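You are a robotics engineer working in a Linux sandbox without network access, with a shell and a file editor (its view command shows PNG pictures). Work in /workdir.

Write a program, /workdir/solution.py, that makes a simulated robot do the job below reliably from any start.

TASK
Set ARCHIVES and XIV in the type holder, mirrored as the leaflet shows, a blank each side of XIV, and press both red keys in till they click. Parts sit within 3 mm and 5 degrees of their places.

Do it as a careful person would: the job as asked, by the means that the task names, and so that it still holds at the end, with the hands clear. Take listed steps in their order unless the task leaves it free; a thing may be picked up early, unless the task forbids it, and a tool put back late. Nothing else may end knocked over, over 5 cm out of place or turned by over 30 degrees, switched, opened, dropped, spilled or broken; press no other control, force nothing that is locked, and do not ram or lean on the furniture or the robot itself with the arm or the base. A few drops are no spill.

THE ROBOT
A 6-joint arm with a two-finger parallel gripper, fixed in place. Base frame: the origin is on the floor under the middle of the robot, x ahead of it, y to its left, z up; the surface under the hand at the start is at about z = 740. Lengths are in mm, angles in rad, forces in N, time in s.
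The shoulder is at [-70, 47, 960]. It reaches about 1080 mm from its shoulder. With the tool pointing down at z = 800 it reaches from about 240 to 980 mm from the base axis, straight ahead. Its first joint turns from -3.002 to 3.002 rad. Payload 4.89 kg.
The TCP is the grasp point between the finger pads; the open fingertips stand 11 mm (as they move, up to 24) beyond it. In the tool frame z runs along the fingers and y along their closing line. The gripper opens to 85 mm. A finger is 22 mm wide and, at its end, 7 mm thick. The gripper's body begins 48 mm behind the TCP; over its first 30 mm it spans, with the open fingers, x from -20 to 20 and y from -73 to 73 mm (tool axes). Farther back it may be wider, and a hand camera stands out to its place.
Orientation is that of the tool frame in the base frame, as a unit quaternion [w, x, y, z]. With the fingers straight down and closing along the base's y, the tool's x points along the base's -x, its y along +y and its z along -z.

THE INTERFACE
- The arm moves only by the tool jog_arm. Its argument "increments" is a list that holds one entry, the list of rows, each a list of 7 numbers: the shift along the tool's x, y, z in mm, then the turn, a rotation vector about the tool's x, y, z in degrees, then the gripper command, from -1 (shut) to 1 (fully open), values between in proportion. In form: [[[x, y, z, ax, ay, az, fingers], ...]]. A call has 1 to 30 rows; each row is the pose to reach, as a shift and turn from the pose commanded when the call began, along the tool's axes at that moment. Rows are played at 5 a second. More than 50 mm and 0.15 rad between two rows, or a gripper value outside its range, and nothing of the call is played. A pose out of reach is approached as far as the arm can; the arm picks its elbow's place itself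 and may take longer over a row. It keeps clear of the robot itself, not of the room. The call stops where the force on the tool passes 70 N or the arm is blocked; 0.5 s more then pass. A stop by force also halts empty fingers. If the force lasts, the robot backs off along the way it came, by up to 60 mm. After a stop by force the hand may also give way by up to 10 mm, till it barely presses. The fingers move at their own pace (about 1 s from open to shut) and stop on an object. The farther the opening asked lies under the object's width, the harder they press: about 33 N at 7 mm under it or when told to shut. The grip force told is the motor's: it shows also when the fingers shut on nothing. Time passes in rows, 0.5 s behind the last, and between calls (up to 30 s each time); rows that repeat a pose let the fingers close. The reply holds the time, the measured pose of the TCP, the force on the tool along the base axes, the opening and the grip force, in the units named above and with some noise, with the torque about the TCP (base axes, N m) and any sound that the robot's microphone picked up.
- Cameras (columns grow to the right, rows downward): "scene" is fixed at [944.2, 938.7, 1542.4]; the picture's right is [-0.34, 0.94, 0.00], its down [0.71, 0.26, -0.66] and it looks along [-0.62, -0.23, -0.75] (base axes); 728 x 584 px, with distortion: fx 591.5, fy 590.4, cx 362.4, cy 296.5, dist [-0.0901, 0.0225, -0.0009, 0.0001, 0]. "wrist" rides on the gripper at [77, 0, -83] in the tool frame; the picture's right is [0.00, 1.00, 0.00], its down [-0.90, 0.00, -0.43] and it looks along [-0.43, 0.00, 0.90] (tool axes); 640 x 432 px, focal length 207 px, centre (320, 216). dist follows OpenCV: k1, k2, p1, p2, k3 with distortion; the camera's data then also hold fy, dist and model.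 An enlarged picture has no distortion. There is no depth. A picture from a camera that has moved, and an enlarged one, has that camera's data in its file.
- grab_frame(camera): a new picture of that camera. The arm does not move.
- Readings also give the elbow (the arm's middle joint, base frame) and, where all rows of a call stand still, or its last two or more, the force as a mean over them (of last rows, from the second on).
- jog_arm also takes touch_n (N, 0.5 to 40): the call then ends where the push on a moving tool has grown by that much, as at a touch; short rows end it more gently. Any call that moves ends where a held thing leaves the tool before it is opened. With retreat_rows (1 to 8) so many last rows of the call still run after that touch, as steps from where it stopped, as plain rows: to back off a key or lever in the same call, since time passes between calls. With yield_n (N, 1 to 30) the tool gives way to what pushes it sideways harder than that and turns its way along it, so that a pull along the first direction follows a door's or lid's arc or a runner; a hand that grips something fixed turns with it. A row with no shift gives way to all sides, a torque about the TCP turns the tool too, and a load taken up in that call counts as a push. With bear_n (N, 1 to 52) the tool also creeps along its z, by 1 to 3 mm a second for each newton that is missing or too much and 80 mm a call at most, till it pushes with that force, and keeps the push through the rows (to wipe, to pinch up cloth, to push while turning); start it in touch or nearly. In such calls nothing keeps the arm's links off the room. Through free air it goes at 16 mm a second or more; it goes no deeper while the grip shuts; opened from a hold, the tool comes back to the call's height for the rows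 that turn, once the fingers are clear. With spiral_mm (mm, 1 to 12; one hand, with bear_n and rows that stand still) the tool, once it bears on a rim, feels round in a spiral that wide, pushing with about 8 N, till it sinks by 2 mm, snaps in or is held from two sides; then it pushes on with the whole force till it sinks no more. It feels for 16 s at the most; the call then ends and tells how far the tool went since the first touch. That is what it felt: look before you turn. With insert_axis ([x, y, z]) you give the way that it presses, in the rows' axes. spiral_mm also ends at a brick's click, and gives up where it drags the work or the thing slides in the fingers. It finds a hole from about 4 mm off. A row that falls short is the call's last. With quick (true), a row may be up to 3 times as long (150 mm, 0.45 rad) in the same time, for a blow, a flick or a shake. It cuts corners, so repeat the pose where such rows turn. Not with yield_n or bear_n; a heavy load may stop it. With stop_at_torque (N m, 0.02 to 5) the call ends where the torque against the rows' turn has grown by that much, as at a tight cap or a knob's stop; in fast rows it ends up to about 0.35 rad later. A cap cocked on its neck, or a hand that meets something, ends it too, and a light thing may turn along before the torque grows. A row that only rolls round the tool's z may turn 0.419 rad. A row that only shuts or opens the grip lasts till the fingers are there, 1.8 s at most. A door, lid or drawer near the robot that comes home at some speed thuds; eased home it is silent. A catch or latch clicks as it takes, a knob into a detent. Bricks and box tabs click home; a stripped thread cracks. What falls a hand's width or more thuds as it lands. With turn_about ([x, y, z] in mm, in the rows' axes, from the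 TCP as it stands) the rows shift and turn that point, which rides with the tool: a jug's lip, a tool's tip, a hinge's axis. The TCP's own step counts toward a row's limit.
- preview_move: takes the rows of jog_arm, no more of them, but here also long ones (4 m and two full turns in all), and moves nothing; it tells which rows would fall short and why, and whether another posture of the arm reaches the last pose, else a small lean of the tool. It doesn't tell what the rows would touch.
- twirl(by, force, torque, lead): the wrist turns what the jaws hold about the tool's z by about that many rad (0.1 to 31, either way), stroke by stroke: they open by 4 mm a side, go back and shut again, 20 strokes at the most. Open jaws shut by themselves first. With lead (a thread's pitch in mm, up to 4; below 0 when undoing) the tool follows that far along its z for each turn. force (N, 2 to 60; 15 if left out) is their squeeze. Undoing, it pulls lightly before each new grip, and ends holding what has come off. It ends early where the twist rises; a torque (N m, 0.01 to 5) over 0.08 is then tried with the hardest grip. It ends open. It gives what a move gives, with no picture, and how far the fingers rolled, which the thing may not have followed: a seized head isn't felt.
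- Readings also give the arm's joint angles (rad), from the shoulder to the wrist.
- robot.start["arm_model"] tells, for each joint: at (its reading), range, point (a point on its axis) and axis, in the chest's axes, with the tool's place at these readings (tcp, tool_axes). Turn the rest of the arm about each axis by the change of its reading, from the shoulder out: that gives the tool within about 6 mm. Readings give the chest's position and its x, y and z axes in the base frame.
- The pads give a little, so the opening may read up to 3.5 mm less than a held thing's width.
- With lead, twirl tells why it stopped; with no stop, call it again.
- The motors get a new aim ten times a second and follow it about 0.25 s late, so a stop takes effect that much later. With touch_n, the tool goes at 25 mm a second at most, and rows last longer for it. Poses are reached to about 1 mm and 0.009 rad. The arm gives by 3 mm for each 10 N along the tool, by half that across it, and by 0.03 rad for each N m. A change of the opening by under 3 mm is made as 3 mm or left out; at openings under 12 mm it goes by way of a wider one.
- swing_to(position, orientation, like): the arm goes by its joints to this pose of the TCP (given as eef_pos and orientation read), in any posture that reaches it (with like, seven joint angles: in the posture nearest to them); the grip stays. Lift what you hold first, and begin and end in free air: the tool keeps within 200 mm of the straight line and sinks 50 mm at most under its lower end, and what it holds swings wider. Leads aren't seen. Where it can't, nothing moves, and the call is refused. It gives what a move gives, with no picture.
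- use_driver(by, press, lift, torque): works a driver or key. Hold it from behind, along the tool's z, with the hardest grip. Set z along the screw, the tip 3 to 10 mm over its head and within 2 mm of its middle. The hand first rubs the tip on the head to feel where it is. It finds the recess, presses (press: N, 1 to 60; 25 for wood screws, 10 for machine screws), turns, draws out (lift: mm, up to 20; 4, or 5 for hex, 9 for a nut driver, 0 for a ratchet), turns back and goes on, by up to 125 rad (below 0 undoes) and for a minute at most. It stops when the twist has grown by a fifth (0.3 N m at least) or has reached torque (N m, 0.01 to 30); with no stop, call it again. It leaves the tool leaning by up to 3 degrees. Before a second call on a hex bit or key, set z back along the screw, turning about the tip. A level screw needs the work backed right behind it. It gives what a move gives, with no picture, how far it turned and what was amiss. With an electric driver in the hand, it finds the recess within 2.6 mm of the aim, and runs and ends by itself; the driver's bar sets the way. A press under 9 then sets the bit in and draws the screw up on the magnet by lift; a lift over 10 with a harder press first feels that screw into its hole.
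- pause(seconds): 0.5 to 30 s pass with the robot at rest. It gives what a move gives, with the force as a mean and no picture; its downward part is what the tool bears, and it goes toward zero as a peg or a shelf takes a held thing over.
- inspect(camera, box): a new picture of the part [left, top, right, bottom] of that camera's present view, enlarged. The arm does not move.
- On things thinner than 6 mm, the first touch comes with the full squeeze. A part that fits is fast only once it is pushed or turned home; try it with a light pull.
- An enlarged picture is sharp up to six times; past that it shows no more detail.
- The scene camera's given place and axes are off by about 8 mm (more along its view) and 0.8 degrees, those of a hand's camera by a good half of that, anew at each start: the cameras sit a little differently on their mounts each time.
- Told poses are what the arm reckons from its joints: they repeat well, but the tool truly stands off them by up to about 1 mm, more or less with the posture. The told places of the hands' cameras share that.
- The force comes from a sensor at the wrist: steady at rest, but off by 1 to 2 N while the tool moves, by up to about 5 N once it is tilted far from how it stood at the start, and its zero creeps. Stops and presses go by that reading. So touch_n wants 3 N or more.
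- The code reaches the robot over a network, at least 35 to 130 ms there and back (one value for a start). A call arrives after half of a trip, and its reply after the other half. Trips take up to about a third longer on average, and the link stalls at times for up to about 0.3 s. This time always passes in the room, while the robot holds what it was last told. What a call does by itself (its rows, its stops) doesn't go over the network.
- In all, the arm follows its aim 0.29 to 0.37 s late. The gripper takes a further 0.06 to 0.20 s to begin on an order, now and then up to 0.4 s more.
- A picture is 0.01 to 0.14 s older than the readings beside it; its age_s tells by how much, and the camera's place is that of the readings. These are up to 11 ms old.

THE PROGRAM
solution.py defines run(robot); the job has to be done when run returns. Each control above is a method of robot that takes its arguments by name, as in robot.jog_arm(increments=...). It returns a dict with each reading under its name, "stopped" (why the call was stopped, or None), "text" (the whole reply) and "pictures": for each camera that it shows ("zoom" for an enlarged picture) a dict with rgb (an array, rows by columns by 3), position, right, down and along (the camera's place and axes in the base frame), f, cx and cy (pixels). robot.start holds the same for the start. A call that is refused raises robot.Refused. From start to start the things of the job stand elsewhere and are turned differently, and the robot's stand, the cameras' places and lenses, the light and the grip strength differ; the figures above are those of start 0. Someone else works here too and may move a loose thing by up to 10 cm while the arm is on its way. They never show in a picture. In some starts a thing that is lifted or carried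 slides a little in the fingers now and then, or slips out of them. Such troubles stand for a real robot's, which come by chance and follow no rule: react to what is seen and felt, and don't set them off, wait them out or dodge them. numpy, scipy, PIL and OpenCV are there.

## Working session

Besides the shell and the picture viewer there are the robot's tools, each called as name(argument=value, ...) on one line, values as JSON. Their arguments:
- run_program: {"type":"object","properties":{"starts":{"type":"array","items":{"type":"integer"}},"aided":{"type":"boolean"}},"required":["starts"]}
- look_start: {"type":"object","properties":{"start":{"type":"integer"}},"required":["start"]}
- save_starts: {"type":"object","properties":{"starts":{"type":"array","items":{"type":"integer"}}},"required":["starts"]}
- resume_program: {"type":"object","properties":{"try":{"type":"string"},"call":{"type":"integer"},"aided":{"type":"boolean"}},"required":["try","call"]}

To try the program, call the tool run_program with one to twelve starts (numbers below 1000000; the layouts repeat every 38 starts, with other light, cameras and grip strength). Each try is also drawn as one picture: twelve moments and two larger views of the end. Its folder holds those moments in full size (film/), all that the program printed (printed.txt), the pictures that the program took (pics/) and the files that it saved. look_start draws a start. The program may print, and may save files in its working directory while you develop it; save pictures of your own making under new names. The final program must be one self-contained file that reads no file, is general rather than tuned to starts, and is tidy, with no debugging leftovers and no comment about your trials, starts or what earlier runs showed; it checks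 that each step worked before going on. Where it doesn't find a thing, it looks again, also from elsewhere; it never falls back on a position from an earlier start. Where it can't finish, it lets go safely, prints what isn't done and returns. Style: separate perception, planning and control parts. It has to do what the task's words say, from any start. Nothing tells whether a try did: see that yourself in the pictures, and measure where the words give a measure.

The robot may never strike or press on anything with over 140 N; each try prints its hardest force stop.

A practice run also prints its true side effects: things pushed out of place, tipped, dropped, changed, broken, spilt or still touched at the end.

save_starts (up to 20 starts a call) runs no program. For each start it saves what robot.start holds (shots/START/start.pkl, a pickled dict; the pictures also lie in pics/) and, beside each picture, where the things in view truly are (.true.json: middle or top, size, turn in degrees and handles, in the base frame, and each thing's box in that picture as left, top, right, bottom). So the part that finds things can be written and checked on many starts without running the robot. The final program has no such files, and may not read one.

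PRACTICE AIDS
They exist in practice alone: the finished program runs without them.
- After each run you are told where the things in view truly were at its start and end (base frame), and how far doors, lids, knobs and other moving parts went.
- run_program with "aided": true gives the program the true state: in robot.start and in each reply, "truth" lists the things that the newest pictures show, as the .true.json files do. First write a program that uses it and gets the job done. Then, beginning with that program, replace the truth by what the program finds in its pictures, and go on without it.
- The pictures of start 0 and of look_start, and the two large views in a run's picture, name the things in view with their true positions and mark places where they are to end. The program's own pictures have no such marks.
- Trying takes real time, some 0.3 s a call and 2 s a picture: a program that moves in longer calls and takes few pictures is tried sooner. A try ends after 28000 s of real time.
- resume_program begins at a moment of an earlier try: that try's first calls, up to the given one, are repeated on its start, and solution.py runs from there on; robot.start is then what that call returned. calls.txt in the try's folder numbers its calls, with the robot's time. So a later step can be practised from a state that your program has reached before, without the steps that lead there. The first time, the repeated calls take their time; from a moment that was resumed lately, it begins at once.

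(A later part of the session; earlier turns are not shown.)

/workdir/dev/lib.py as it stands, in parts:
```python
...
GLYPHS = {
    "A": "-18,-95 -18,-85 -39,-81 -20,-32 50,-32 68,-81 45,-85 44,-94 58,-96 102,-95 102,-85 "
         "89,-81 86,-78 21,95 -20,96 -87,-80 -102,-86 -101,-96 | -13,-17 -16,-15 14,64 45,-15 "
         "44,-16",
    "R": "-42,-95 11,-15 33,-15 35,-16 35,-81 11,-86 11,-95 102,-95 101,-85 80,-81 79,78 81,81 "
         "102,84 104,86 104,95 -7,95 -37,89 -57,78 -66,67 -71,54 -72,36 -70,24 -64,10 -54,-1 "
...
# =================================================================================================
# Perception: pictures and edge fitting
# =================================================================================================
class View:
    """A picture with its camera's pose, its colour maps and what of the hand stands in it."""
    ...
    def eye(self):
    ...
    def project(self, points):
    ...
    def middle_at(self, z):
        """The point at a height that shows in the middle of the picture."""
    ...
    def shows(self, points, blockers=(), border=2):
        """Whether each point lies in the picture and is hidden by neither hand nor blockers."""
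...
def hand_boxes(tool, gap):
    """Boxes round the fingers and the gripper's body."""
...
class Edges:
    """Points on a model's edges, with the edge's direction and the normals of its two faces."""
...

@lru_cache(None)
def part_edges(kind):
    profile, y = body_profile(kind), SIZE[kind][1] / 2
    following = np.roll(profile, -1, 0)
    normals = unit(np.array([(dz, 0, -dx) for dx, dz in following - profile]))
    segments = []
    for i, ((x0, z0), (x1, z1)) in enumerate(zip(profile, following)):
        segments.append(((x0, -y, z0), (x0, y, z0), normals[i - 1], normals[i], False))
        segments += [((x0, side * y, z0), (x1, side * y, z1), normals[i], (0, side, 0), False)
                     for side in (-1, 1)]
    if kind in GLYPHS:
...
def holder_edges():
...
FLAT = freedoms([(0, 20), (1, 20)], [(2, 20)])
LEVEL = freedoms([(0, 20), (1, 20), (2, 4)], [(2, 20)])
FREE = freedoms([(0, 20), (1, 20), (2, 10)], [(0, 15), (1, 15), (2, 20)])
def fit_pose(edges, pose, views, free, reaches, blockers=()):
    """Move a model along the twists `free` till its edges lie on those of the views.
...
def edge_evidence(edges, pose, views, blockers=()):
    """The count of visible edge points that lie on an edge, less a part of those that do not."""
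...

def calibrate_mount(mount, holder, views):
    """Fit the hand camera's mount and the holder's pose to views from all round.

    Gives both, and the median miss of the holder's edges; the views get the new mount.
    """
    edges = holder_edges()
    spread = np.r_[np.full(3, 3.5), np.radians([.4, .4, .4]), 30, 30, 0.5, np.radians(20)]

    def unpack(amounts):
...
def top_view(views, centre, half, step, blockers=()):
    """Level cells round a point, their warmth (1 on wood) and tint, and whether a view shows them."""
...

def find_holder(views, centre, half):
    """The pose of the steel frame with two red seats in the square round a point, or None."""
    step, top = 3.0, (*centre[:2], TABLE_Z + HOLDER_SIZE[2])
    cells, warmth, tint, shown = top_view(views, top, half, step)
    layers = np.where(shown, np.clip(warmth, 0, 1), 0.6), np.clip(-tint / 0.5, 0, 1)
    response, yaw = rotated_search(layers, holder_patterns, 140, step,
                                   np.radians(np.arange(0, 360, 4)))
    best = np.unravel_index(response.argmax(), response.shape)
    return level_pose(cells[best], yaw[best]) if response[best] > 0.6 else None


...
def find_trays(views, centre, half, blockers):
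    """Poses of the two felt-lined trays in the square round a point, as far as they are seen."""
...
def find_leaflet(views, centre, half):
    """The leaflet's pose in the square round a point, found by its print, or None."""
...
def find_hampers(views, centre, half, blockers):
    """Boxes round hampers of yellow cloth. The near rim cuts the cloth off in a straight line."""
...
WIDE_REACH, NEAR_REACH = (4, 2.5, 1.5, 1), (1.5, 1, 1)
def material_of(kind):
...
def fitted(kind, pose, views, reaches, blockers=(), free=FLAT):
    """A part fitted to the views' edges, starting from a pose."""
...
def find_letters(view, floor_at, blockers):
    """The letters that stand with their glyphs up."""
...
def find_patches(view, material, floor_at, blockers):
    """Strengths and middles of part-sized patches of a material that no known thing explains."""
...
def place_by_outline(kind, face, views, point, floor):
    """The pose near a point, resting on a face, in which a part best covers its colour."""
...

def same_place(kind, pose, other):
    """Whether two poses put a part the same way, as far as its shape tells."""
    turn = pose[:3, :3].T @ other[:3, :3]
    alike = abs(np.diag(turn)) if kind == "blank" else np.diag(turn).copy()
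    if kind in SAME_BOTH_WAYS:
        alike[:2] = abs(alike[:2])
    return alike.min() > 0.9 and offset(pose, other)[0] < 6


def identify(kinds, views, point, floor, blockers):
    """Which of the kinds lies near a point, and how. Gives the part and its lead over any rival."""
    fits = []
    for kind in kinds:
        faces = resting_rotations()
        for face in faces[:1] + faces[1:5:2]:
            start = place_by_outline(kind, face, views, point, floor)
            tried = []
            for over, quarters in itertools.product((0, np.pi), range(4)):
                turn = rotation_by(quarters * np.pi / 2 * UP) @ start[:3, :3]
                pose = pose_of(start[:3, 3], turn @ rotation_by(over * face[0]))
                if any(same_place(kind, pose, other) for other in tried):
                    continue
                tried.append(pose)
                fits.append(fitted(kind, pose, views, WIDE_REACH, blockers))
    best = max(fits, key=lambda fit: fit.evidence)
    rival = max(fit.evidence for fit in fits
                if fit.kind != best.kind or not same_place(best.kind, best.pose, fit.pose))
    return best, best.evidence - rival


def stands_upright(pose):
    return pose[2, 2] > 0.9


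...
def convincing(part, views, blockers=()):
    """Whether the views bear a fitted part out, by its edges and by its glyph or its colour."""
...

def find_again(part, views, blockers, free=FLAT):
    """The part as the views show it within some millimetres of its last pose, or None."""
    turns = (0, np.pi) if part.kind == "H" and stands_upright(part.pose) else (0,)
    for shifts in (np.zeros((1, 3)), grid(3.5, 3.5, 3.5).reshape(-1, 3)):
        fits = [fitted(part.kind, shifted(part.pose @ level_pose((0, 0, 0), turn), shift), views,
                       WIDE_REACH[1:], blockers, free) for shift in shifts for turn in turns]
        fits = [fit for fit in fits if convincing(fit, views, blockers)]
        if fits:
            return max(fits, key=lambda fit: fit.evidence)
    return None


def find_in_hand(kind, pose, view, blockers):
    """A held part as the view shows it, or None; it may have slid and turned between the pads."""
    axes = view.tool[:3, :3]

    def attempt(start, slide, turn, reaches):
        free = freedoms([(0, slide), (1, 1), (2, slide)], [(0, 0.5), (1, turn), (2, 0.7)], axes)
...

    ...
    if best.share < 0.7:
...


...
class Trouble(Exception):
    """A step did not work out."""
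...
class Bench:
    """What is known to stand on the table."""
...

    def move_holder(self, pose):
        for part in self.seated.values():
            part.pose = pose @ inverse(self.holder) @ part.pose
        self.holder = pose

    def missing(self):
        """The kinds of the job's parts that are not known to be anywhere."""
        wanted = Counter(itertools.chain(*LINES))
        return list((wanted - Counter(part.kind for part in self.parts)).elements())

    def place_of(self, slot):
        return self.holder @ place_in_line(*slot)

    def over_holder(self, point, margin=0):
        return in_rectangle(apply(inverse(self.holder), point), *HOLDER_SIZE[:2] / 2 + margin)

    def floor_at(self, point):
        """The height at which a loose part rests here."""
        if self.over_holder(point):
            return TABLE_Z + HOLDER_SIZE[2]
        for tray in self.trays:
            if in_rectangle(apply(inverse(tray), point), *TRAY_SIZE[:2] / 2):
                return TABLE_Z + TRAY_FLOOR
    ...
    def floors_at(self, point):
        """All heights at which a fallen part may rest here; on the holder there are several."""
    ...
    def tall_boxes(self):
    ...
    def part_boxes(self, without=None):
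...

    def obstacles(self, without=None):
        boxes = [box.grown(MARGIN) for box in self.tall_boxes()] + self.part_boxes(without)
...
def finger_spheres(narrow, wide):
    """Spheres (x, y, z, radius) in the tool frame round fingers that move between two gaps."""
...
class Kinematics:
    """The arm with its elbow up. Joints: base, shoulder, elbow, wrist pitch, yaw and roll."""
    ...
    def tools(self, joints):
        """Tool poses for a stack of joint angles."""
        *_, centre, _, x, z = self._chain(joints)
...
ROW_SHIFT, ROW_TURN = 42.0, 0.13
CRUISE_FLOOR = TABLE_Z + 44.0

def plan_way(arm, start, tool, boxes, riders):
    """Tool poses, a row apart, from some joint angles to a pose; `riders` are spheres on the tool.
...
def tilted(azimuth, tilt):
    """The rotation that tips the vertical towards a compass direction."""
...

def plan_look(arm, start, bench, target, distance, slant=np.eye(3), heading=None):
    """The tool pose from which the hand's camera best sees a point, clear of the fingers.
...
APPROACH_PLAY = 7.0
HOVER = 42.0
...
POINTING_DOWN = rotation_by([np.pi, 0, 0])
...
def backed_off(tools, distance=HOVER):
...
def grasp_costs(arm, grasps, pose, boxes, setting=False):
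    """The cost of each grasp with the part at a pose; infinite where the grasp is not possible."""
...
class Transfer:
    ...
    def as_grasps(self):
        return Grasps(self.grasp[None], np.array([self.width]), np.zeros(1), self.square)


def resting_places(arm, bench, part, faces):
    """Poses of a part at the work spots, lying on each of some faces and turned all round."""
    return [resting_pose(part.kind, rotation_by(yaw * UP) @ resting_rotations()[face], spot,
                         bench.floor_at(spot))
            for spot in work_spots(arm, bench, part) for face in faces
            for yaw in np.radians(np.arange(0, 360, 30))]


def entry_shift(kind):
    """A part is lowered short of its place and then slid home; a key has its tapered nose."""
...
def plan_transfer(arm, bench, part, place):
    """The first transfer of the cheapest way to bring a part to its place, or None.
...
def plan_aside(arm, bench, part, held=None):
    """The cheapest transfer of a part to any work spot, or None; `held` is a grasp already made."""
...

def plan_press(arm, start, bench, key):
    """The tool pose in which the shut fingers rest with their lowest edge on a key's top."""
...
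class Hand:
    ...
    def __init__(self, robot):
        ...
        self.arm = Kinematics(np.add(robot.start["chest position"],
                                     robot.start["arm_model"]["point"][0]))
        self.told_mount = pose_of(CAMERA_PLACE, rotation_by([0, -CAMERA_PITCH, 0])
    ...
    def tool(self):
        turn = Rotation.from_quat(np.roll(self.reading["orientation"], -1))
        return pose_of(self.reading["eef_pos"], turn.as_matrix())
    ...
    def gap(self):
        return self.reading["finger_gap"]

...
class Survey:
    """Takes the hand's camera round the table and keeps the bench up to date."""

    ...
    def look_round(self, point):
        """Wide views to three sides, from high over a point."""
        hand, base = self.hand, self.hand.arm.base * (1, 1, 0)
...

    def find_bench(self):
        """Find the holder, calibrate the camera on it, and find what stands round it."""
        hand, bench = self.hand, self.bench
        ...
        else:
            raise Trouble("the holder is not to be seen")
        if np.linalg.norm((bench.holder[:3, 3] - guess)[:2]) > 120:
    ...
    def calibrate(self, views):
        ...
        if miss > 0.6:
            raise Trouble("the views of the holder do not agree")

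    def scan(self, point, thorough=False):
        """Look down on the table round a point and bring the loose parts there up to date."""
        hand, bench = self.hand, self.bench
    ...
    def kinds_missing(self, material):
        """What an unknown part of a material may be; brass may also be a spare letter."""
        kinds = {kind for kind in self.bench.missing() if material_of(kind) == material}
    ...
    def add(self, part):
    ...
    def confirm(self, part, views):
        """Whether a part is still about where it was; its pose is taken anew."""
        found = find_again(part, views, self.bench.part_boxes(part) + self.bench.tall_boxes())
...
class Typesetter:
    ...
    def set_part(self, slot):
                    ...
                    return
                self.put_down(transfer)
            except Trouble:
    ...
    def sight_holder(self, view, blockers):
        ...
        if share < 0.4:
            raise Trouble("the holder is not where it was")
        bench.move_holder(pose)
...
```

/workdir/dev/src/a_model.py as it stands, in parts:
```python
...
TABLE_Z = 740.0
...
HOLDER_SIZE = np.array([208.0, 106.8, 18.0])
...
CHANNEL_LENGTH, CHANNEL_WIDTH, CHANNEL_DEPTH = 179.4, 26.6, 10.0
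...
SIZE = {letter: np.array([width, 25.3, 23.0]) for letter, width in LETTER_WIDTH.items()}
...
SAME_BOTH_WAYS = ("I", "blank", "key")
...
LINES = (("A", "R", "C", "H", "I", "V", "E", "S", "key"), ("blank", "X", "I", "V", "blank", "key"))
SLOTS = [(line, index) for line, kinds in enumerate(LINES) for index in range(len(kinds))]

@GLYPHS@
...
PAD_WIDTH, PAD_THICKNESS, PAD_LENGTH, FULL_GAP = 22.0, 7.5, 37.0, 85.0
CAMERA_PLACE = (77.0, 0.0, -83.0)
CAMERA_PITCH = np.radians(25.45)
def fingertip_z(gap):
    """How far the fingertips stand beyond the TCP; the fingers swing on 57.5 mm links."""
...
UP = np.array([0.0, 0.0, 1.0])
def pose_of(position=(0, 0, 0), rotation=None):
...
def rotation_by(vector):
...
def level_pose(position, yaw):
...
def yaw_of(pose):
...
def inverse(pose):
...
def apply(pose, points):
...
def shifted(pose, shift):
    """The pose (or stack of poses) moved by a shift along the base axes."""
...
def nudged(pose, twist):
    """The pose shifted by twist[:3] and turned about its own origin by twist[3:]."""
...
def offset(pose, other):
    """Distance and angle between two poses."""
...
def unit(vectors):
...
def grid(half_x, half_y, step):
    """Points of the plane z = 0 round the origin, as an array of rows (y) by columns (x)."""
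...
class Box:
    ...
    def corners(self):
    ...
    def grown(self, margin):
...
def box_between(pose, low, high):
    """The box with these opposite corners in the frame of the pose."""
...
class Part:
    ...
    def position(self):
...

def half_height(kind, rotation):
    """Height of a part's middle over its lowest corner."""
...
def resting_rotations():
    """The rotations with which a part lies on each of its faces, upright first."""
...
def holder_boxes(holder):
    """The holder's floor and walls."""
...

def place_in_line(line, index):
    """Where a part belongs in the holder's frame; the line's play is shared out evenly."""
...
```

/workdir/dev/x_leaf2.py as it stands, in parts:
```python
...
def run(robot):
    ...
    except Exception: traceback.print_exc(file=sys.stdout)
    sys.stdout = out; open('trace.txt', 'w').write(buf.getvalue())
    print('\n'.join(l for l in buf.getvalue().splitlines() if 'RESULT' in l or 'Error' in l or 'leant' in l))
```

View /workdir/runs/012_start1/film.png

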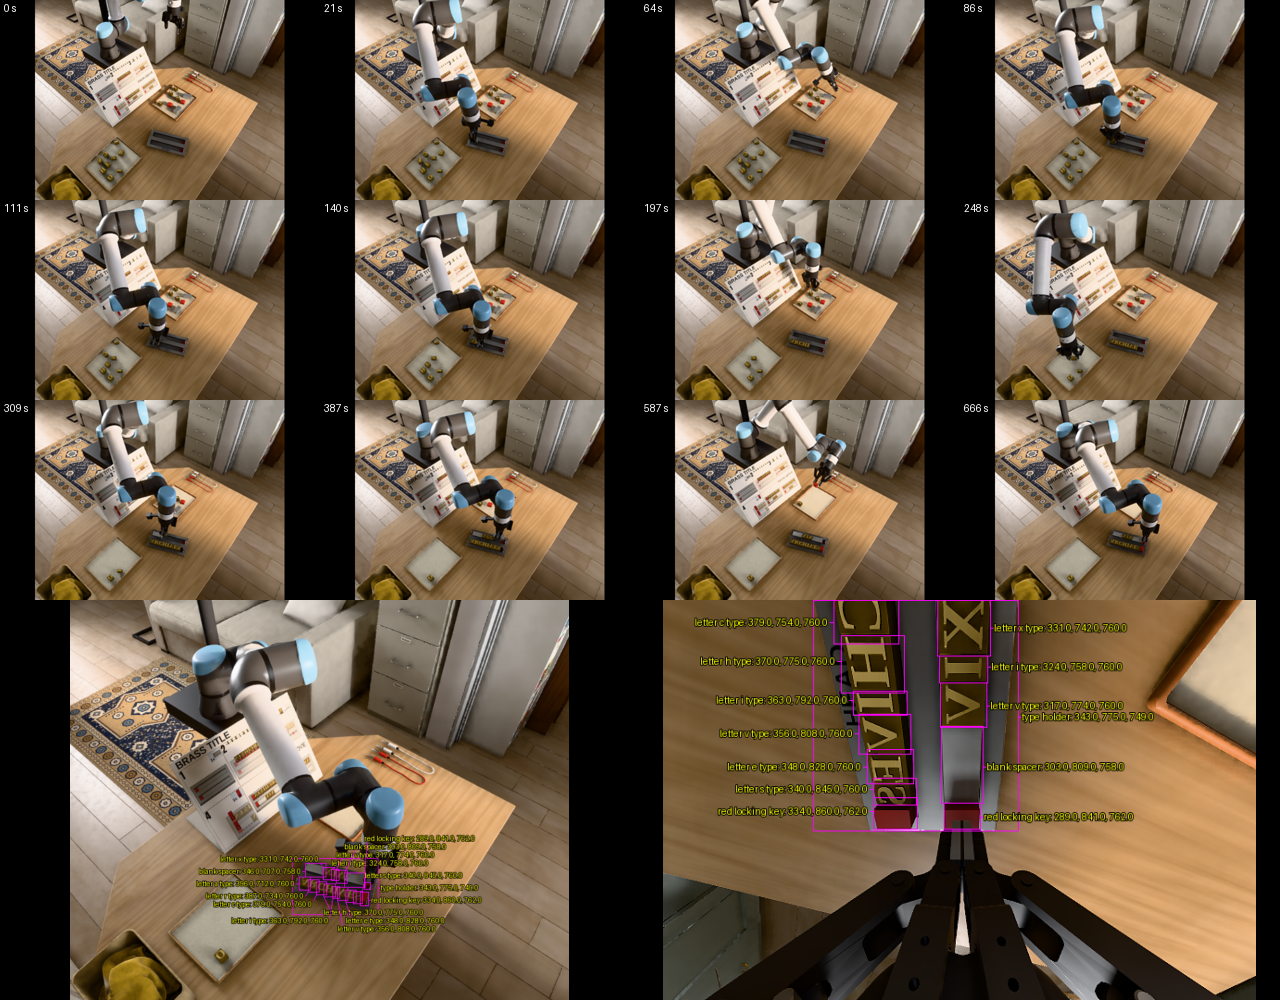

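```bash
cd /workdir && cp -r dev/src dev/src_old && python3 - <<'E'
import re
def sub(path, old, new, count=1):
    s=open(path).read(); assert old in s, (path, old); open(path,'w').write(s.replace(old,new,count))
A='dev/src/a_model.py'; B='dev/src/b_view.py'; C='dev/src/c_scene.py'; D='dev/src/d_parts.py'; E='dev/src/e_arm.py'; F='dev/src/f_grasp.py'
sub(A,'''SLOTS = [(line, index) for line, kinds in enumerate(LINES) for index in range(len(kinds))]
''','''WANTED = Counter(itertools.chain(*LINES))
TYPE_SLOTS = [(line, index) for line, kinds in enumerate(LINES) for index in range(len(kinds) - 1)]
KEY_SLOTS = [(line, len(kinds) - 1) for line, kinds in enumerate(LINES)]
''')
sub(A,'''def half_height(kind, rotation):''','''def misfit(kind, pose, other):
    """Distance and angle between two poses of a part, as far as its shape tells them apart."""
    flips = np.eye(3)[:3 if kind == "blank" else int(kind in SAME_BOTH_WAYS), ::-1] * np.pi
    return min(offset(pose @ pose_of(rotation=rotation_by(flip)), other)
               for flip in (np.zeros(3), *flips))


def half_height(kind, rotation):''')
sub(A,'''def place_in_line(line, index):''','''def kind_at(slot):
    """The kind of part for a slot, which is given as its line and its number there."""
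    return LINES[slot[0]][slot[1]]


def place_in_line(line, index):''')
sub(B,'''@lru_cache(None)
def tray_edges():''','''@lru_cache(None)
def holder_ends():
    """The holder's edges across the channels; only they tell a shift along the lines."""
    edges = holder_edges()
    across = abs(edges.along[:, 1]) > 0.5
    return Edges(*(column[across] for column in vars(edges).values()))


@lru_cache(None)
def tray_edges():''')
sub(C,'''def find_holder(views, centre, half):''','''def find_holder(views, centre, half, blockers=()):''')
sub(C,'''top_view(views, top, half, step)
''','''top_view(views, top, half, step, blockers)
''')
s=open(D).read()
a=s.index('def same_place'); b=s.index('def identify')
s=s[:a]+'''def same_place(kind, pose, other):
    distance, angle = misfit(kind, pose, other)
    return distance < 6 and angle < 0.45


'''+s[b:]
a=s.index('def identify'); b=s.index('def stands_upright')
s=s[:a]+'''def flat_fits(kind, views, point, floor, blockers):
    """Fits of a part near a point, for each way in which it can lie flat on a floor."""
    faces, fits = resting_rotations(), []
    for face in faces[:1] + faces[1:5:2]:
        start, tried = place_by_outline(kind, face, views, point, floor), []
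        for over, quarters in itertools.product((0, np.pi), range(4)):
            turn = rotation_by(quarters * np.pi / 2 * UP) @ start[:3, :3]
            pose = pose_of(start[:3, 3], turn @ rotation_by(over * face[0]))
            if not any(same_place(kind, pose, other) for other in tried):
                tried.append(pose)
                fits.append(fitted(kind, pose, views, WIDE_REACH, blockers))
    return fits


def leaning_fits(flat, views, blockers):
    """Fits of a part that leans on something, starting from one of it lying flat."""
    level = [axis for axis in flat.pose[:3, :3].T if abs(axis[2]) < 0.5]
    twists = [np.r_[10 * abs(tilt) * UP, tilt * axis] for axis in level for tilt in (-0.4, 0.4)]
    return [fitted(flat.kind, nudged(flat.pose, twist), views, (6, *WIDE_REACH), blockers, FREE)
            for twist in (np.zeros(6), *twists)]


def identify(kinds, views, point, floors, blockers):
    """Which of the kinds lies near a point, and how. Gives the part and its lead over any rival."""
    fits = sorted((fit for kind, floor in itertools.product(kinds, floors)
                   for fit in flat_fits(kind, views, point, floor, blockers)),
                  key=lambda fit: -fit.evidence)
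    best = fits[0]
    if best.share < 0.7:
        leaning = max((fit for flat in fits[:8] for fit in leaning_fits(flat, views, blockers)),
                      key=lambda fit: fit.evidence)
        best = leaning if leaning.share > best.share + 0.12 else best
    rival = max(fit.evidence for fit in fits
                if fit.kind != best.kind or not same_place(best.kind, best.pose, fit.pose))
    return best, best.evidence - rival


'''+s[b:]
open(D,'w').write(s)
sub(E,'''    def move_holder(self, pose):
        for part in self.seated.values():
            part.pose = pose @ inverse(self.holder) @ part.pose
        self.holder = pose

    def missing(self):
        """The kinds of the job's parts that are not known to be anywhere."""
        wanted = Counter(itertools.chain(*LINES))
        return list((wanted - Counter(part.kind for part in self.parts)).elements())

    def place_of(self, slot):
        return self.holder @ place_in_line(*slot)
''','''    def move_holder(self, pose):
        for part in self.parts:
            if self.over_holder(part.position):
                part.pose = pose @ inverse(self.holder) @ part.pose
        self.holder = pose

    def missing(self):
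        """The kinds of the job's parts that are not known to be anywhere."""
        return list((WANTED - Counter(part.kind for part in self.parts)).elements())

    def place_of(self, slot):
        return self.holder @ place_in_line(*slot)

    def in_place(self, part, slot):
        distance, angle = misfit(part.kind, part.pose, self.place_of(slot))
        return part.kind == kind_at(slot) and distance < 2.7 and angle < np.radians(4)

    def unseat(self, slot):
        """A line is set from its closed end, so a slot takes all later ones with it."""
        for index in range(slot[1], len(LINES[slot[0]])):
            self.seated.pop((slot[0], index), None)
''')
sub(E,'''    def obstacles(self, without=None):''','''    def blockers(self, without=None):
        """What may hide a part from the camera."""
        return self.tall_boxes() + self.part_boxes(without) + holder_boxes(self.holder)[1:]

    def obstacles(self, without=None):''')
sub(F,'''def plan_press(arm, start, bench, key):''','''def plan_step(arm, bench, slot):
    """The next transfer towards filling a slot, or None.

    Parts that have landed on the holder go first; a part that is hemmed in gets room made for it.
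    """
    def best(plans):
        return min(filter(None, plans), key=lambda plan: plan.cost, default=None)

    def to_slot(parts):
        return best(plan_transfer(arm, bench, part, bench.place_of(slot))
                    for part in parts if part.kind == kind_at(slot))

    def aside(parts):
        return next(filter(None, (plan_aside(arm, bench, part) for part in parts)), None)

    loose = [part for part in bench.loose() if part.kind in WANTED]
    strays = [part for part in loose if bench.over_holder(part.position, 8)]
    neighbours = [other for part in loose if part.kind == kind_at(slot) for other in loose
                  if other is not part and part.box().distance(other.position) < 35]
    return ((to_slot(strays) if len(strays) == 1 else None) or aside(strays)
            or to_slot(loose) or aside(neighbours))


def plan_press(arm, start, bench, key):''')
E
cat > dev/src/g_control.py <<'E'


# =================================================================================================
# Control: the hand
# =================================================================================================

ROWS_PER_CALL = 22


class Hand:
    """Moves the arm and the fingers, listens, and takes the pictures."""

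    def __init__(self, robot):
        self.robot, self.reading = robot, robot.start
        self.arm = Kinematics(np.add(robot.start["chest position"],
                                     robot.start["arm_model"]["point"][0]))
        self.told_mount = pose_of(CAMERA_PLACE, rotation_by([0, -CAMERA_PITCH, 0])
                                  @ rotation_by(np.pi / 2 * UP))
        self.mount = self.told_mount
        self.frame = View(robot.start["pictures"]["wrist"])
        self.gap_asked = FULL_GAP
        self.held = None
        self.clicks = 0

    @property
    def tool(self):
        turn = Rotation.from_quat(np.roll(self.reading["orientation"], -1))
        return pose_of(self.reading["eef_pos"], turn.as_matrix())

    @property
    def joints(self):
        return np.delete(self.reading["joint angles"], 2)

    @property
    def gap(self):
        return self.reading["finger_gap"]

    @property
    def upward_force(self):
        return self.reading["force"][2]

    def held_boxes(self, tool):
        """The box of the part between the fingers, if there is one, with the tool at a pose."""
        if self.held is None:
            return []
        return [Box(tool @ inverse(self.held.grasp), SIZE[self.held.part.kind] / 2 + 1)]

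    def play(self, poses, hold=0, **guards):
        """Go through poses that lie a row apart; tells whether nothing stopped the arm."""
        for first in range(0, len(poses), ROWS_PER_CALL):
            steps = inverse(self.tool) @ np.array(poses[first:first + ROWS_PER_CALL])
            turns = Rotation.from_matrix(steps[:, :3, :3]).as_rotvec(degrees=True)
            rows = [[*row, 2 * self.gap_asked / FULL_GAP - 1]
                    for row in np.hstack([steps[:, :3, 3], turns]).tolist()]
            rows += rows[-1:] * hold if first + ROWS_PER_CALL >= len(poses) else []
            try:
                self.reading = self.robot.jog_arm(increments=[rows], **guards)
            except self.robot.Refused as refusal:
                raise Trouble(f"a move was refused: {refusal}") from refusal
            self.clicks += bool(re.search("heard:.*(snap|click)", self.reading["text"]))
            if self.reading["stopped"]:
                return False
        return True

    def line(self, pose, step=ROW_SHIFT, hold=0, **guards):
        """Go straight to a pose, `step` mm a row; tells whether nothing stopped the arm."""
        start = self.tool
        turn = Rotation.from_matrix(pose[:3, :3] @ start[:3, :3].T).as_rotvec()
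        twist = np.r_[pose[:3, 3] - start[:3, 3], turn]
        count = int(max(np.linalg.norm(twist[:3]) / step, np.linalg.norm(turn) / ROW_TURN)) + 1
        return self.play([nudged(start, twist * (i + 1) / count) for i in range(count)],
                         hold, **guards)

    def feel(self, pose, step=5, force=4):
        """Go straight to a pose as far as nothing is met; gives the distance that is left."""
        for _ in range(2):  # The force is noisy while the tool moves, so a touch is tried twice.
            self.line(pose, step, hold=1, touch_n=force)
            left = offset(self.tool, pose)[0]
            if left < 2.5:
                break
        return left

    def travel(self, pose, boxes, hold=1):
        """Go to a pose through free air."""
        riders = finger_spheres(*sorted((self.gap, self.gap if self.held else self.gap_asked)))
        for box in self.held_boxes(np.eye(4)):
            riders = np.vstack([riders, np.column_stack([box.corners(), np.zeros(8)])])
        arrived = self.play(plan_way(self.arm, self.joints, pose, boxes, riders), hold)
        if arrived and offset(self.tool, pose)[0] > 3:
            arrived = offset(self.tool, pose)[0] < 40 and self.line(pose, hold=hold)
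        if not arrived or offset(self.tool, pose)[0] > 8:
            raise Trouble("the arm was stopped on its way")

    def set_gap(self, gap):
        self.gap_asked = float(np.clip(gap, 0, FULL_GAP))
        self.play([self.tool])

    def let_go(self):
        """Open shut fingers a little and, if they are down among the parts, draw them back."""
        self.held = None
        if self.gap_asked < self.gap - 1:
            self.set_gap(self.gap + APPROACH_PLAY)
        if apply(self.tool, (0, 0, fingertip_z(self.gap)))[2] < CRUISE_FLOOR:
            self.line(backed_off(self.tool), step=15, hold=1)

    def press_down(self, most_force, lowest_z):
        """Press on what the fingers touch till it clicks, and lift off; tells whether it did."""
        clicks, zero, depth, step = self.clicks, self.upward_force, 0, 3
        while (self.clicks == clicks and self.upward_force - zero < most_force
               and self.tool[2, 3] > lowest_z and depth < 60):
            # The arm gives under the load, so each step adds to the force rather than the depth.
            self.line(shifted(self.tool, -step * UP), step=1.2, hold=2)
            depth += step
        self.line(shifted(self.tool, (depth + HOVER) * UP), step=10, hold=1)
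        return self.clicks > clicks

    def scene_view(self):
        return View(self.robot.grab_frame(camera="scene")["pictures"]["scene"])

    def view(self, points=None):
        """A picture from the hand's camera, enlarged to what holds the points."""
        if points is None:
            picture = self.robot.grab_frame(camera="wrist")["pictures"]["wrist"]
        else:
            self.frame.camera, size = self.tool @ self.mount, self.frame.size
            pixels = np.clip(self.frame.project(points), 0, size)
            low, high = pixels.min(axis=0), pixels.max(axis=0)
            extent = size * max(((high - low) / size).max(), 1 / 6)
            corner = np.clip((low + high - extent) / 2, 0, size - extent)
            box = np.round(np.r_[corner, corner + extent]).astype(int).tolist()
            picture = self.robot.inspect(camera="wrist", box=box)["pictures"]["zoom"]
        view = View(picture)
        view.tool = pose_of(self.tool[:3, 3], (view.camera @ inverse(self.told_mount))[:3, :3])
        view.camera, view.hand = view.tool @ self.mount, hand_boxes(view.tool, self.gap)
        return view
E
cat > dev/src/h_survey.py <<'E'


# =================================================================================================
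# Control: looking
# =================================================================================================

LOOK_ROUND_Z, SCAN_DISTANCE, CLOSE_DISTANCE = 1110.0, 260.0, 165.0


def cube_corners(point, half):
    return Box(pose_of(point), np.full(3, float(half))).corners()


class Survey:
    """Takes the hand's camera round the table and keeps the bench up to date."""

    def __init__(self, hand):
        self.hand, self.bench = hand, Bench()

    def look(self, target, distance, slant=np.eye(3), heading=None):
        """Aim the camera at a point; tells whether it could be brought there."""
        hand = self.hand
        try:
            pose = plan_look(hand.arm, hand.joints, self.bench, target, distance, slant, heading)
            hand.travel(pose, self.bench.obstacles(), hold=2)
        except Trouble:
            return False
        if hand.held is None and hand.gap_asked < FULL_GAP:
            hand.set_gap(FULL_GAP)
        return True

    def look_round(self, point, height=LOOK_ROUND_Z):
        """Wide views to three sides, from high over a point."""
        hand, base = self.hand, self.hand.arm.base * (1, 1, 0)
        out = point * (1, 1, 0) - base
        above = base + unit(out) * np.clip(np.linalg.norm(out) - 60, 400, 750) + height * UP
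        joints = hand.arm.joints(pose_of(above, POINTING_DOWN)[None])[0]
        views = []
        for joints[0, 5] in (0.1, 1.4, 2.6):
            hand.travel(hand.arm.tools(joints)[0], self.bench.tall_boxes())
            views.append(hand.view())
        return views

    def find_bench(self):
        """Find the holder, calibrate the camera on it, and find what stands round it."""
        hand, bench = self.hand, self.bench
        scene = hand.scene_view()
        guesses = [scene.middle_at(TABLE_Z), hand.tool[:3, 3]]
        seen = find_holder([scene], guesses[0], 600)
        if hand.tool[2, 3] > TABLE_Z + 200:
            hand.line(shifted(hand.tool, max(LOOK_ROUND_Z - hand.tool[2, 3], 0) * UP))
        for guess in ([] if seen is None else [seen[:3, 3]]) + guesses:
            views = self.look_round(guess)
            holder = find_holder(views, guess, 400)
            if holder is not None:
                break
        else:
            raise Trouble("the holder is not to be seen")
        bench.holder, middle = holder, holder[:3, 3]
        if np.linalg.norm((middle - guess)[:2]) > 120:
            views = self.look_round(middle)
        self.find_furniture(views)
        for aside in (-180, 180):
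            if bench.leaflet is None or len(bench.trays) < 2:
                views += self.look_round(middle + aside * unit(np.cross(UP, middle)))
                self.find_furniture(views)
        self.calibrate(views)
        self.find_furniture(views)

    def find_furniture(self, views):
        bench, middle = self.bench, self.bench.holder[:3, 3]
        leaflet = None if bench.leaflet is None else find_leaflet(views, bench.leaflet[:3, 3], 20)
        leaflet = find_leaflet(views, middle, 450) if leaflet is None else leaflet
        bench.leaflet = bench.leaflet if leaflet is None else leaflet
        bench.clutter = find_hampers(views, middle, 760, [])
        bench.trays = find_trays(views, middle, 520, bench.blockers())

    def view_holder(self):
        return self.hand.view(Box(self.bench.holder, HOLDER_SIZE / 2 + 15).corners())

    def calibrate(self, views):
        hand, bench = self.hand, self.bench
        close, outward = [], hand.joints[0]
        for roll, aside in ((2.3, 0), (1.15, 70), (0, 0), (-1.15, -70), (-2.3, 0)):
            heading = outward + np.pi - roll
            target = bench.holder[:3, 3] + rotation_by(heading * UP) @ (0, aside, 0)
            if self.look(target, 220 if aside else CLOSE_DISTANCE, heading=heading):
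                close.append(self.view_holder())
        mount, holder, miss = calibrate_mount(hand.mount, bench.holder, close + views)
        if miss > 0.6:
            raise Trouble("the views of the holder do not agree")
        hand.mount, bench.holder = mount, holder

    def sight_holder(self, view, whole=False):
        """Whether the holder is still about where it was; its pose is taken anew."""
        bench = self.bench
        blockers = bench.part_boxes() + self.hand.held_boxes(view.tool)
        pose, share = fit_pose(holder_edges(), bench.holder, [view], LEVEL, WIDE_REACH, blockers)
        if share < 0.4 or (whole and edge_evidence(holder_ends(), pose, [view], blockers) < 0):
            return False
        bench.move_holder(pose)
        return True

    def find_holder_again(self):
        """Look at the holder from above, and round its place if it is no longer there."""
        hand, bench = self.hand, self.bench
        for heading in yaw_of(hand.tool) + np.array([0, 2.1, -2.1]):
            middle = bench.holder[:3, 3]
            if not self.look(middle, SCAN_DISTANCE, heading=heading):
                continue
            if self.sight_holder(self.view_holder(), whole=True):
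                return
            view = hand.view()
            pose = find_holder([view], middle, 260, hand.held_boxes(view.tool))
            if pose is not None and offset(pose, bench.holder)[1] < np.pi / 2:
                bench.move_holder(fit_pose(holder_edges(), pose, [view], FLAT, (8, 5, 3))[0])
                if self.sight_holder(self.view_holder(), whole=True):
                    return
        raise Trouble("the holder is not where it was")

    def confirm(self, part, views):
        """Whether a part is still about where it was; its pose is taken anew."""
        found = find_again(part, views, self.bench.blockers(without=part))
        if found:
            part.pose = found.pose
        return found is not None

    def scan(self, point, thorough=False):
        """Look down on the table round a point and bring the loose parts there up to date."""
        hand, bench = self.hand, self.bench
        point = np.array([*point[:2], TABLE_Z + 20])
        if not self.look(point, SCAN_DISTANCE, heading=yaw_of(hand.tool) + 2 if thorough else None):
            return
        frame = level_pose(point, yaw_of(hand.tool))
        views = [hand.view(apply(frame, grid(105, 115, 105).reshape(-1, 3) + (x, y, 0)))
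                 for x, y in itertools.product((-80, 80), (-90, 90))]
        fixed = bench.tall_boxes() + [part.box().grown(2) for part in bench.seated.values()]
        for part in bench.loose():
            showing = [view for view in views if view.shows(part.box().corners(), fixed).all()]
            if showing and not self.confirm(part, showing):
                bench.parts.remove(part)
        letters = [letter for view in views for letter in find_letters(view, bench.floor_at, fixed)]
        for letter in sorted(letters, key=lambda part: -part.evidence):
            if self.is_new(letter.position) and not bench.over_holder(letter.position, 8):
                bench.parts.append(letter)
        for material in ("red", "brass", "steel"):
            self.examine_patches(views, material, 0.3 if thorough else 0.5)

    def is_new(self, point):
        return all(part.box().distance(point) > 2 for part in self.bench.parts)

    def kinds_missing(self, material):
        """What an unknown part of a material may be; brass may also be a spare letter."""
        kinds = {kind for kind in self.bench.missing() if material_of(kind) == material}
        if kinds and material == "brass":
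            kinds |= set(GLYPHS) - set(WANTED) - {part.kind for part in self.bench.parts}
        return sorted(kinds)

    def examine_patches(self, views, material, least):
        """Examine the strongest unexplained patches of a material while such parts are missing."""
        if not self.kinds_missing(material):
            return
        bench, visited = self.bench, []
        known = bench.tall_boxes() + [box.grown(2) for box in bench.part_boxes()]
        patches = [patch for view in views
                   for patch in find_patches(view, material, bench.floor_at, known)]
        for strength, middle in sorted(patches, key=lambda patch: -patch[0]):
            fresh = self.is_new(middle) and all(np.linalg.norm(middle - at) > 16 for at in visited)
            if fresh and strength > least and len(visited) < 4 and self.kinds_missing(material):
                visited.append(middle)
                self.examine(middle, self.kinds_missing(material))

    def examine(self, point, kinds):
        """Look at an unknown part from several sides, till it is clear what and how it lies."""
        bench, views, part = self.bench, [], None
        inward = np.arctan2(*(self.hand.arm.base - point)[1::-1])
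        for azimuth in inward + np.array([-1.0, 1.0, 2.5, -2.5]):
            if not self.look(point, CLOSE_DISTANCE, tilted(azimuth, 0.55)):
                continue
            views.append(self.hand.view(cube_corners(point, 38)))
            if len(views) > 1:
                part, lead = identify(kinds, views, point, bench.floors_at(point), bench.blockers())
                if lead > 12 and part.share > 0.6:
                    break
        if part and convincing(part, views, bench.blockers()) and self.is_new(part.position):
            bench.parts.append(part)

    def search(self, near):
        """Scan one place after another, nearest to a point first, while parts are missing."""
        bench = self.bench
        homes = np.array([pose[:3, 3] for pose in (*bench.trays, bench.holder)])
        cells = grid(800, 800, 200).reshape(-1, 3) + near
        around = cells[spatial.distance.cdist(cells[:, :2], homes[:, :2]).min(axis=1) < 260]
        homes, around = (sorted(places, key=lambda place: np.linalg.norm(place - near))
                         for places in (homes, around))
        for places, thorough in ((homes, False), ([near, *homes], True), (around, False)):
            for place in places:
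                if bench.missing():
                    self.scan(place, thorough)

    def proofread(self):
        """Look at the lines from several sides; gives the slots whose parts are not in place."""
        hand, bench = self.hand, self.bench
        self.find_holder_again()
        doubtful = set(bench.seated)
        for turn in np.radians([90, -90, 0, 180]):
            if not doubtful or not self.look(bench.holder[:3, 3], 200,
                                             heading=yaw_of(bench.holder) + turn):
                continue
            self.sight_holder(self.view_holder())
            for x in (-45, 45):
                view = hand.view(box_between(bench.holder, (x - 62, -45, 0), (x + 62, 45, 18)).corners())
                for slot in [slot for slot in doubtful if place_in_line(*slot)[0, 3] * x > 0]:
                    part = bench.seated[slot]
                    if self.confirm(part, [view]) and bench.in_place(part, slot):
                        doubtful.remove(slot)
        return sorted(doubtful)
E
cat > dev/src/i_job.py <<'E'


# =================================================================================================
# The job
# =================================================================================================

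MOST_STEPS_PER_SLOT, MOST_PRESS_FORCE = 14, 50.0


class Typesetter:
    """Brings the parts into the holder one by one, locks the lines, and checks each step."""

    def __init__(self, hand):
        self.hand, self.survey = hand, Survey(hand)
        self.bench = self.survey.bench
        self.locked = set()
        self.steps = Counter()

    def work(self):
        self.prepare()
        for _ in range(3):
            self.fill(TYPE_SLOTS)
            misplaced = self.survey.proofread()
            if not misplaced:
                break
            for slot in misplaced:
                self.bench.unseat(slot)
            self.survey.scan(self.bench.holder[:3, 3])
        for slot in KEY_SLOTS:
            self.fill([slot])
            self.lock(slot)
        for slot in self.survey.proofread():
            del self.bench.seated[slot]

    def prepare(self):
        for last in (False, False, True):
            try:
                self.survey.find_bench()
                break
            except Trouble:
                if last:
                    raise
        for tray in self.bench.trays:
            self.survey.scan(tray[:3, 3])
        self.survey.search(self.bench.holder[:3, 3])

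    def fill(self, slots):
        """Fill slots in their order; a line is given up at a slot that cannot be filled."""
        bench = self.bench
        for line, index in slots:
            slot, troubled = (line, index), False
            while ((index == 0 or (line, index - 1) in bench.seated) and slot not in bench.seated
                   and self.steps[slot] < MOST_STEPS_PER_SLOT):
                self.steps[slot] += 1
                try:
                    if troubled:
                        self.recover()
                    troubled = False
                    self.advance(slot)
                except Trouble as trouble:
                    print(f"Setting the {kind_at(slot)}: {trouble}.")
                    troubled = True
            if troubled:
                self.recover()

    def advance(self, slot):
        """Make one transfer towards filling a slot, unless the right part is seen in it."""
        if self.adopt(slot):
            return
        transfer = plan_step(self.hand.arm, self.bench, slot)
        if transfer is None:
            self.steps[slot] += 3
            self.survey.find_furniture(self.survey.look_round(self.bench.holder[:3, 3]))
            for place in [part.position for part in self.bench.loose() if part.kind == kind_at(slot)]:
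                self.survey.scan(place, thorough=True)
            raise Trouble("none is found that can be gripped")
        if not self.approach(transfer):
            return
        self.grip(transfer)
        if transfer.final:
            self.insert(transfer, slot)
            self.adopt(slot)
        else:
            self.put_down(transfer)

    def adopt(self, slot):
        for part in self.bench.loose():
            if self.bench.in_place(part, slot):
                self.bench.seated[slot] = part
        return slot in self.bench.seated

    def recover(self):
        """Empty the hand safely, and see anew what lies where the trouble was."""
        hand, survey = self.hand, self.survey
        where = hand.tool[:3, 3]
        if hand.held:
            hand.set_gap(0)
        if hand.held and hand.gap > SIZE["I"][0] / 2:
            if hand.tool[2, 3] < CRUISE_FLOOR + HOVER:
                hand.line(shifted(hand.tool, HOVER * UP), step=10)
            survey.find_holder_again()
            self.put_away()
        else:
            hand.let_go()
            survey.find_holder_again()
        survey.scan(where)
        survey.search(where)

    def approach(self, transfer):
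        """Bring the open fingers before a part; tells whether it lies as was planned for."""
        hand, bench, part = self.hand, self.bench, transfer.part
        planned = part.pose
        hand.gap_asked = transfer.width + APPROACH_PLAY
        hand.travel(backed_off(part.pose @ transfer.grasp), bench.obstacles(), hold=2)
        if not self.survey.confirm(part, [hand.view(cube_corners(part.position, 32))]):
            bench.parts.remove(part)
            raise Trouble("the part is not where it was")
        distance, angle = offset(planned, part.pose)
        return distance < 3 and angle < 0.08

    def grip(self, transfer):
        hand, part = self.hand, transfer.part
        tool = part.pose @ transfer.grasp
        if abs(hand.gap - hand.gap_asked) > 1.5:
            hand.set_gap(hand.gap_asked)
        hand.line(backed_off(tool, 30))
        if hand.feel(tool) > 2.5:
            raise Trouble("the fingers met something")
        hand.set_gap(0)
        if not transfer.fits(hand.gap):
            raise Trouble("the fingers did not get the part")
        self.bench.parts.remove(part)
        # The pads turn the part square and draw it to their middle.
        transfer.grasp = transfer.grasp @ pose_of((inverse(tool) @ hand.tool)[:3, 3] * (1, 0, 1))
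        hand.held = transfer
        if not hand.line(shifted(hand.tool, HOVER * UP), step=15):
            raise Trouble("the part did not come up")

    def sight_held_part(self, transfer):
        """Take the part's pose between the fingers anew; gives the view."""
        hand, kind = self.hand, transfer.part.kind
        expected = hand.tool @ inverse(transfer.grasp)
        view = hand.view(cube_corners(expected[:3, 3] - 10 * UP, 45))
        found = find_in_hand(kind, expected, view, self.bench.blockers())
        if found is None or not transfer.fits(hand.gap):
            raise Trouble("the part is not in the hand as it was")
        transfer.grasp = inverse(found.pose) @ view.tool
        distance, angle = offset(expected, found.pose)
        if (distance > 2 or angle > 0.05) and not has_room(hand.arm, self.bench, transfer):
            raise Trouble("the part has slid too far in the fingers")
        return view

    def put_down(self, transfer):
        """Set the part on its work spot; where its pose in the hand is unsure, feel for the top."""
        hand, bench, part = self.hand, self.bench, transfer.part
        hand.travel(shifted(transfer.target @ transfer.grasp, HOVER * UP), bench.obstacles(), hold=2)
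        if transfer.square:
            self.sight_held_part(transfer)
        down, doubt = transfer.target @ transfer.grasp, 2 if transfer.square else 8
        if not hand.line(shifted(down, 30 * UP)):
            raise Trouble("the arm was stopped on its way")
        hand.feel(shifted(down, -doubt * UP), step=4)
        if hand.tool[2, 3] - down[2, 3] > 2 * doubt:
            bench.clutter.append(Box(transfer.target, SIZE[part.kind] / 2))
            raise Trouble("the part met something on its way down")
        part.pose = shifted(transfer.target, (hand.tool[:3, 3] - down[:3, 3]) * (1, 1, 0))
        bench.parts.append(part)
        hand.let_go()
        if not transfer.square:
            self.survey.scan(part.position)

    def put_away(self):
        """Put the held part down on a free spot, however it lies between the fingers."""
        hand, part = self.hand, self.hand.held.part
        part.pose = hand.tool @ inverse(hand.held.grasp)
        transfer = plan_aside(hand.arm, self.bench, part, hand.held.as_grasps())
        if transfer is None:
            raise Trouble("there is no spot to put the part down")
        hand.held = replace(transfer, square=False)
        self.put_down(hand.held)

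    def insert(self, transfer, slot):
        """Lower the part into its channel a little short of its place, and slide it home."""
        hand, survey, bench, part = self.hand, self.survey, self.bench, transfer.part
        home = inverse(bench.holder) @ transfer.target
        entry = shifted(home, entry_shift(part.kind))

        def tool_at(place, *shift):
            return bench.holder @ shifted(place, shift) @ transfer.grasp

        hand.travel(tool_at(entry, 0, 0, HOVER), bench.obstacles(), hold=2)
        if not survey.sight_holder(survey.view_holder(), whole=True):
            raise Trouble("the holder is not where it was")
        self.sight_held_part(transfer)
        clicks = hand.clicks
        for aside in (0, 0, 0.7, -0.7, 1.4, -1.4):
            hand.line(tool_at(entry, 0, aside, CHANNEL_DEPTH + 6), step=5, hold=2, touch_n=5)
            if not survey.sight_holder(self.sight_held_part(transfer)):
                raise Trouble("the holder is not where it was")
            hand.line(tool_at(entry, 0, aside, CHANNEL_DEPTH + 2), step=2, hold=1, touch_n=6)
            hand.line(tool_at(entry, 0, aside, 0), step=3, hold=1, touch_n=6)
            # A key comes to rest on its catch, a little above its place.
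            if hand.tool[2, 3] - tool_at(entry, 0, 0, 0)[2, 3] < (4 if part.kind == "key" else 2.5):
                break
        else:
            raise Trouble("the part does not go into the channel")
        if part.kind != "key":
            hand.line(tool_at(home, 0.5, 0, 0.3), step=1.5, hold=1)
        elif hand.clicks > clicks:
            self.locked.add(slot)
        hand.let_go()
        part.pose = bench.place_of(slot)
        bench.parts.append(part)
        view = hand.view(cube_corners(part.position, 45))
        if not (survey.sight_holder(view) and survey.confirm(part, [view])):
            bench.parts.remove(part)
            raise Trouble("the part is not seen in its place")

    def lock(self, slot):
        """Press a seated key with the shut fingers till it clicks."""
        hand, survey, bench = self.hand, self.survey, self.bench
        for attempt in range(3):
            if slot in self.locked or slot not in bench.seated:
                return
            try:
                if attempt:
                    survey.find_holder_again()
                hand.gap_asked = 0
                press = plan_press(hand.arm, hand.joints, bench, bench.seated[slot])
                hand.travel(shifted(press, HOVER * UP), bench.obstacles(), hold=4)
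                press = inverse(bench.holder) @ press
                if not survey.sight_holder(survey.view_holder(), whole=True):
                    raise Trouble("the holder is not where it was")
                press, clicks = bench.holder @ press, hand.clicks
                hand.line(shifted(press, 15 * UP), hold=1)
                hand.feel(shifted(press, -3 * UP), step=3)
                hand.press_down(MOST_PRESS_FORCE, press[2, 3] - 3)
                if hand.clicks == clicks:
                    raise Trouble("it did not click")
                self.locked.add(slot)
            except Trouble as trouble:
                print(f"Pressing a key: {trouble}.")

    def stand_clear(self):
        """Empty the hand and lift it well off the holder."""
        hand = self.hand
        if hand.held:
            try:
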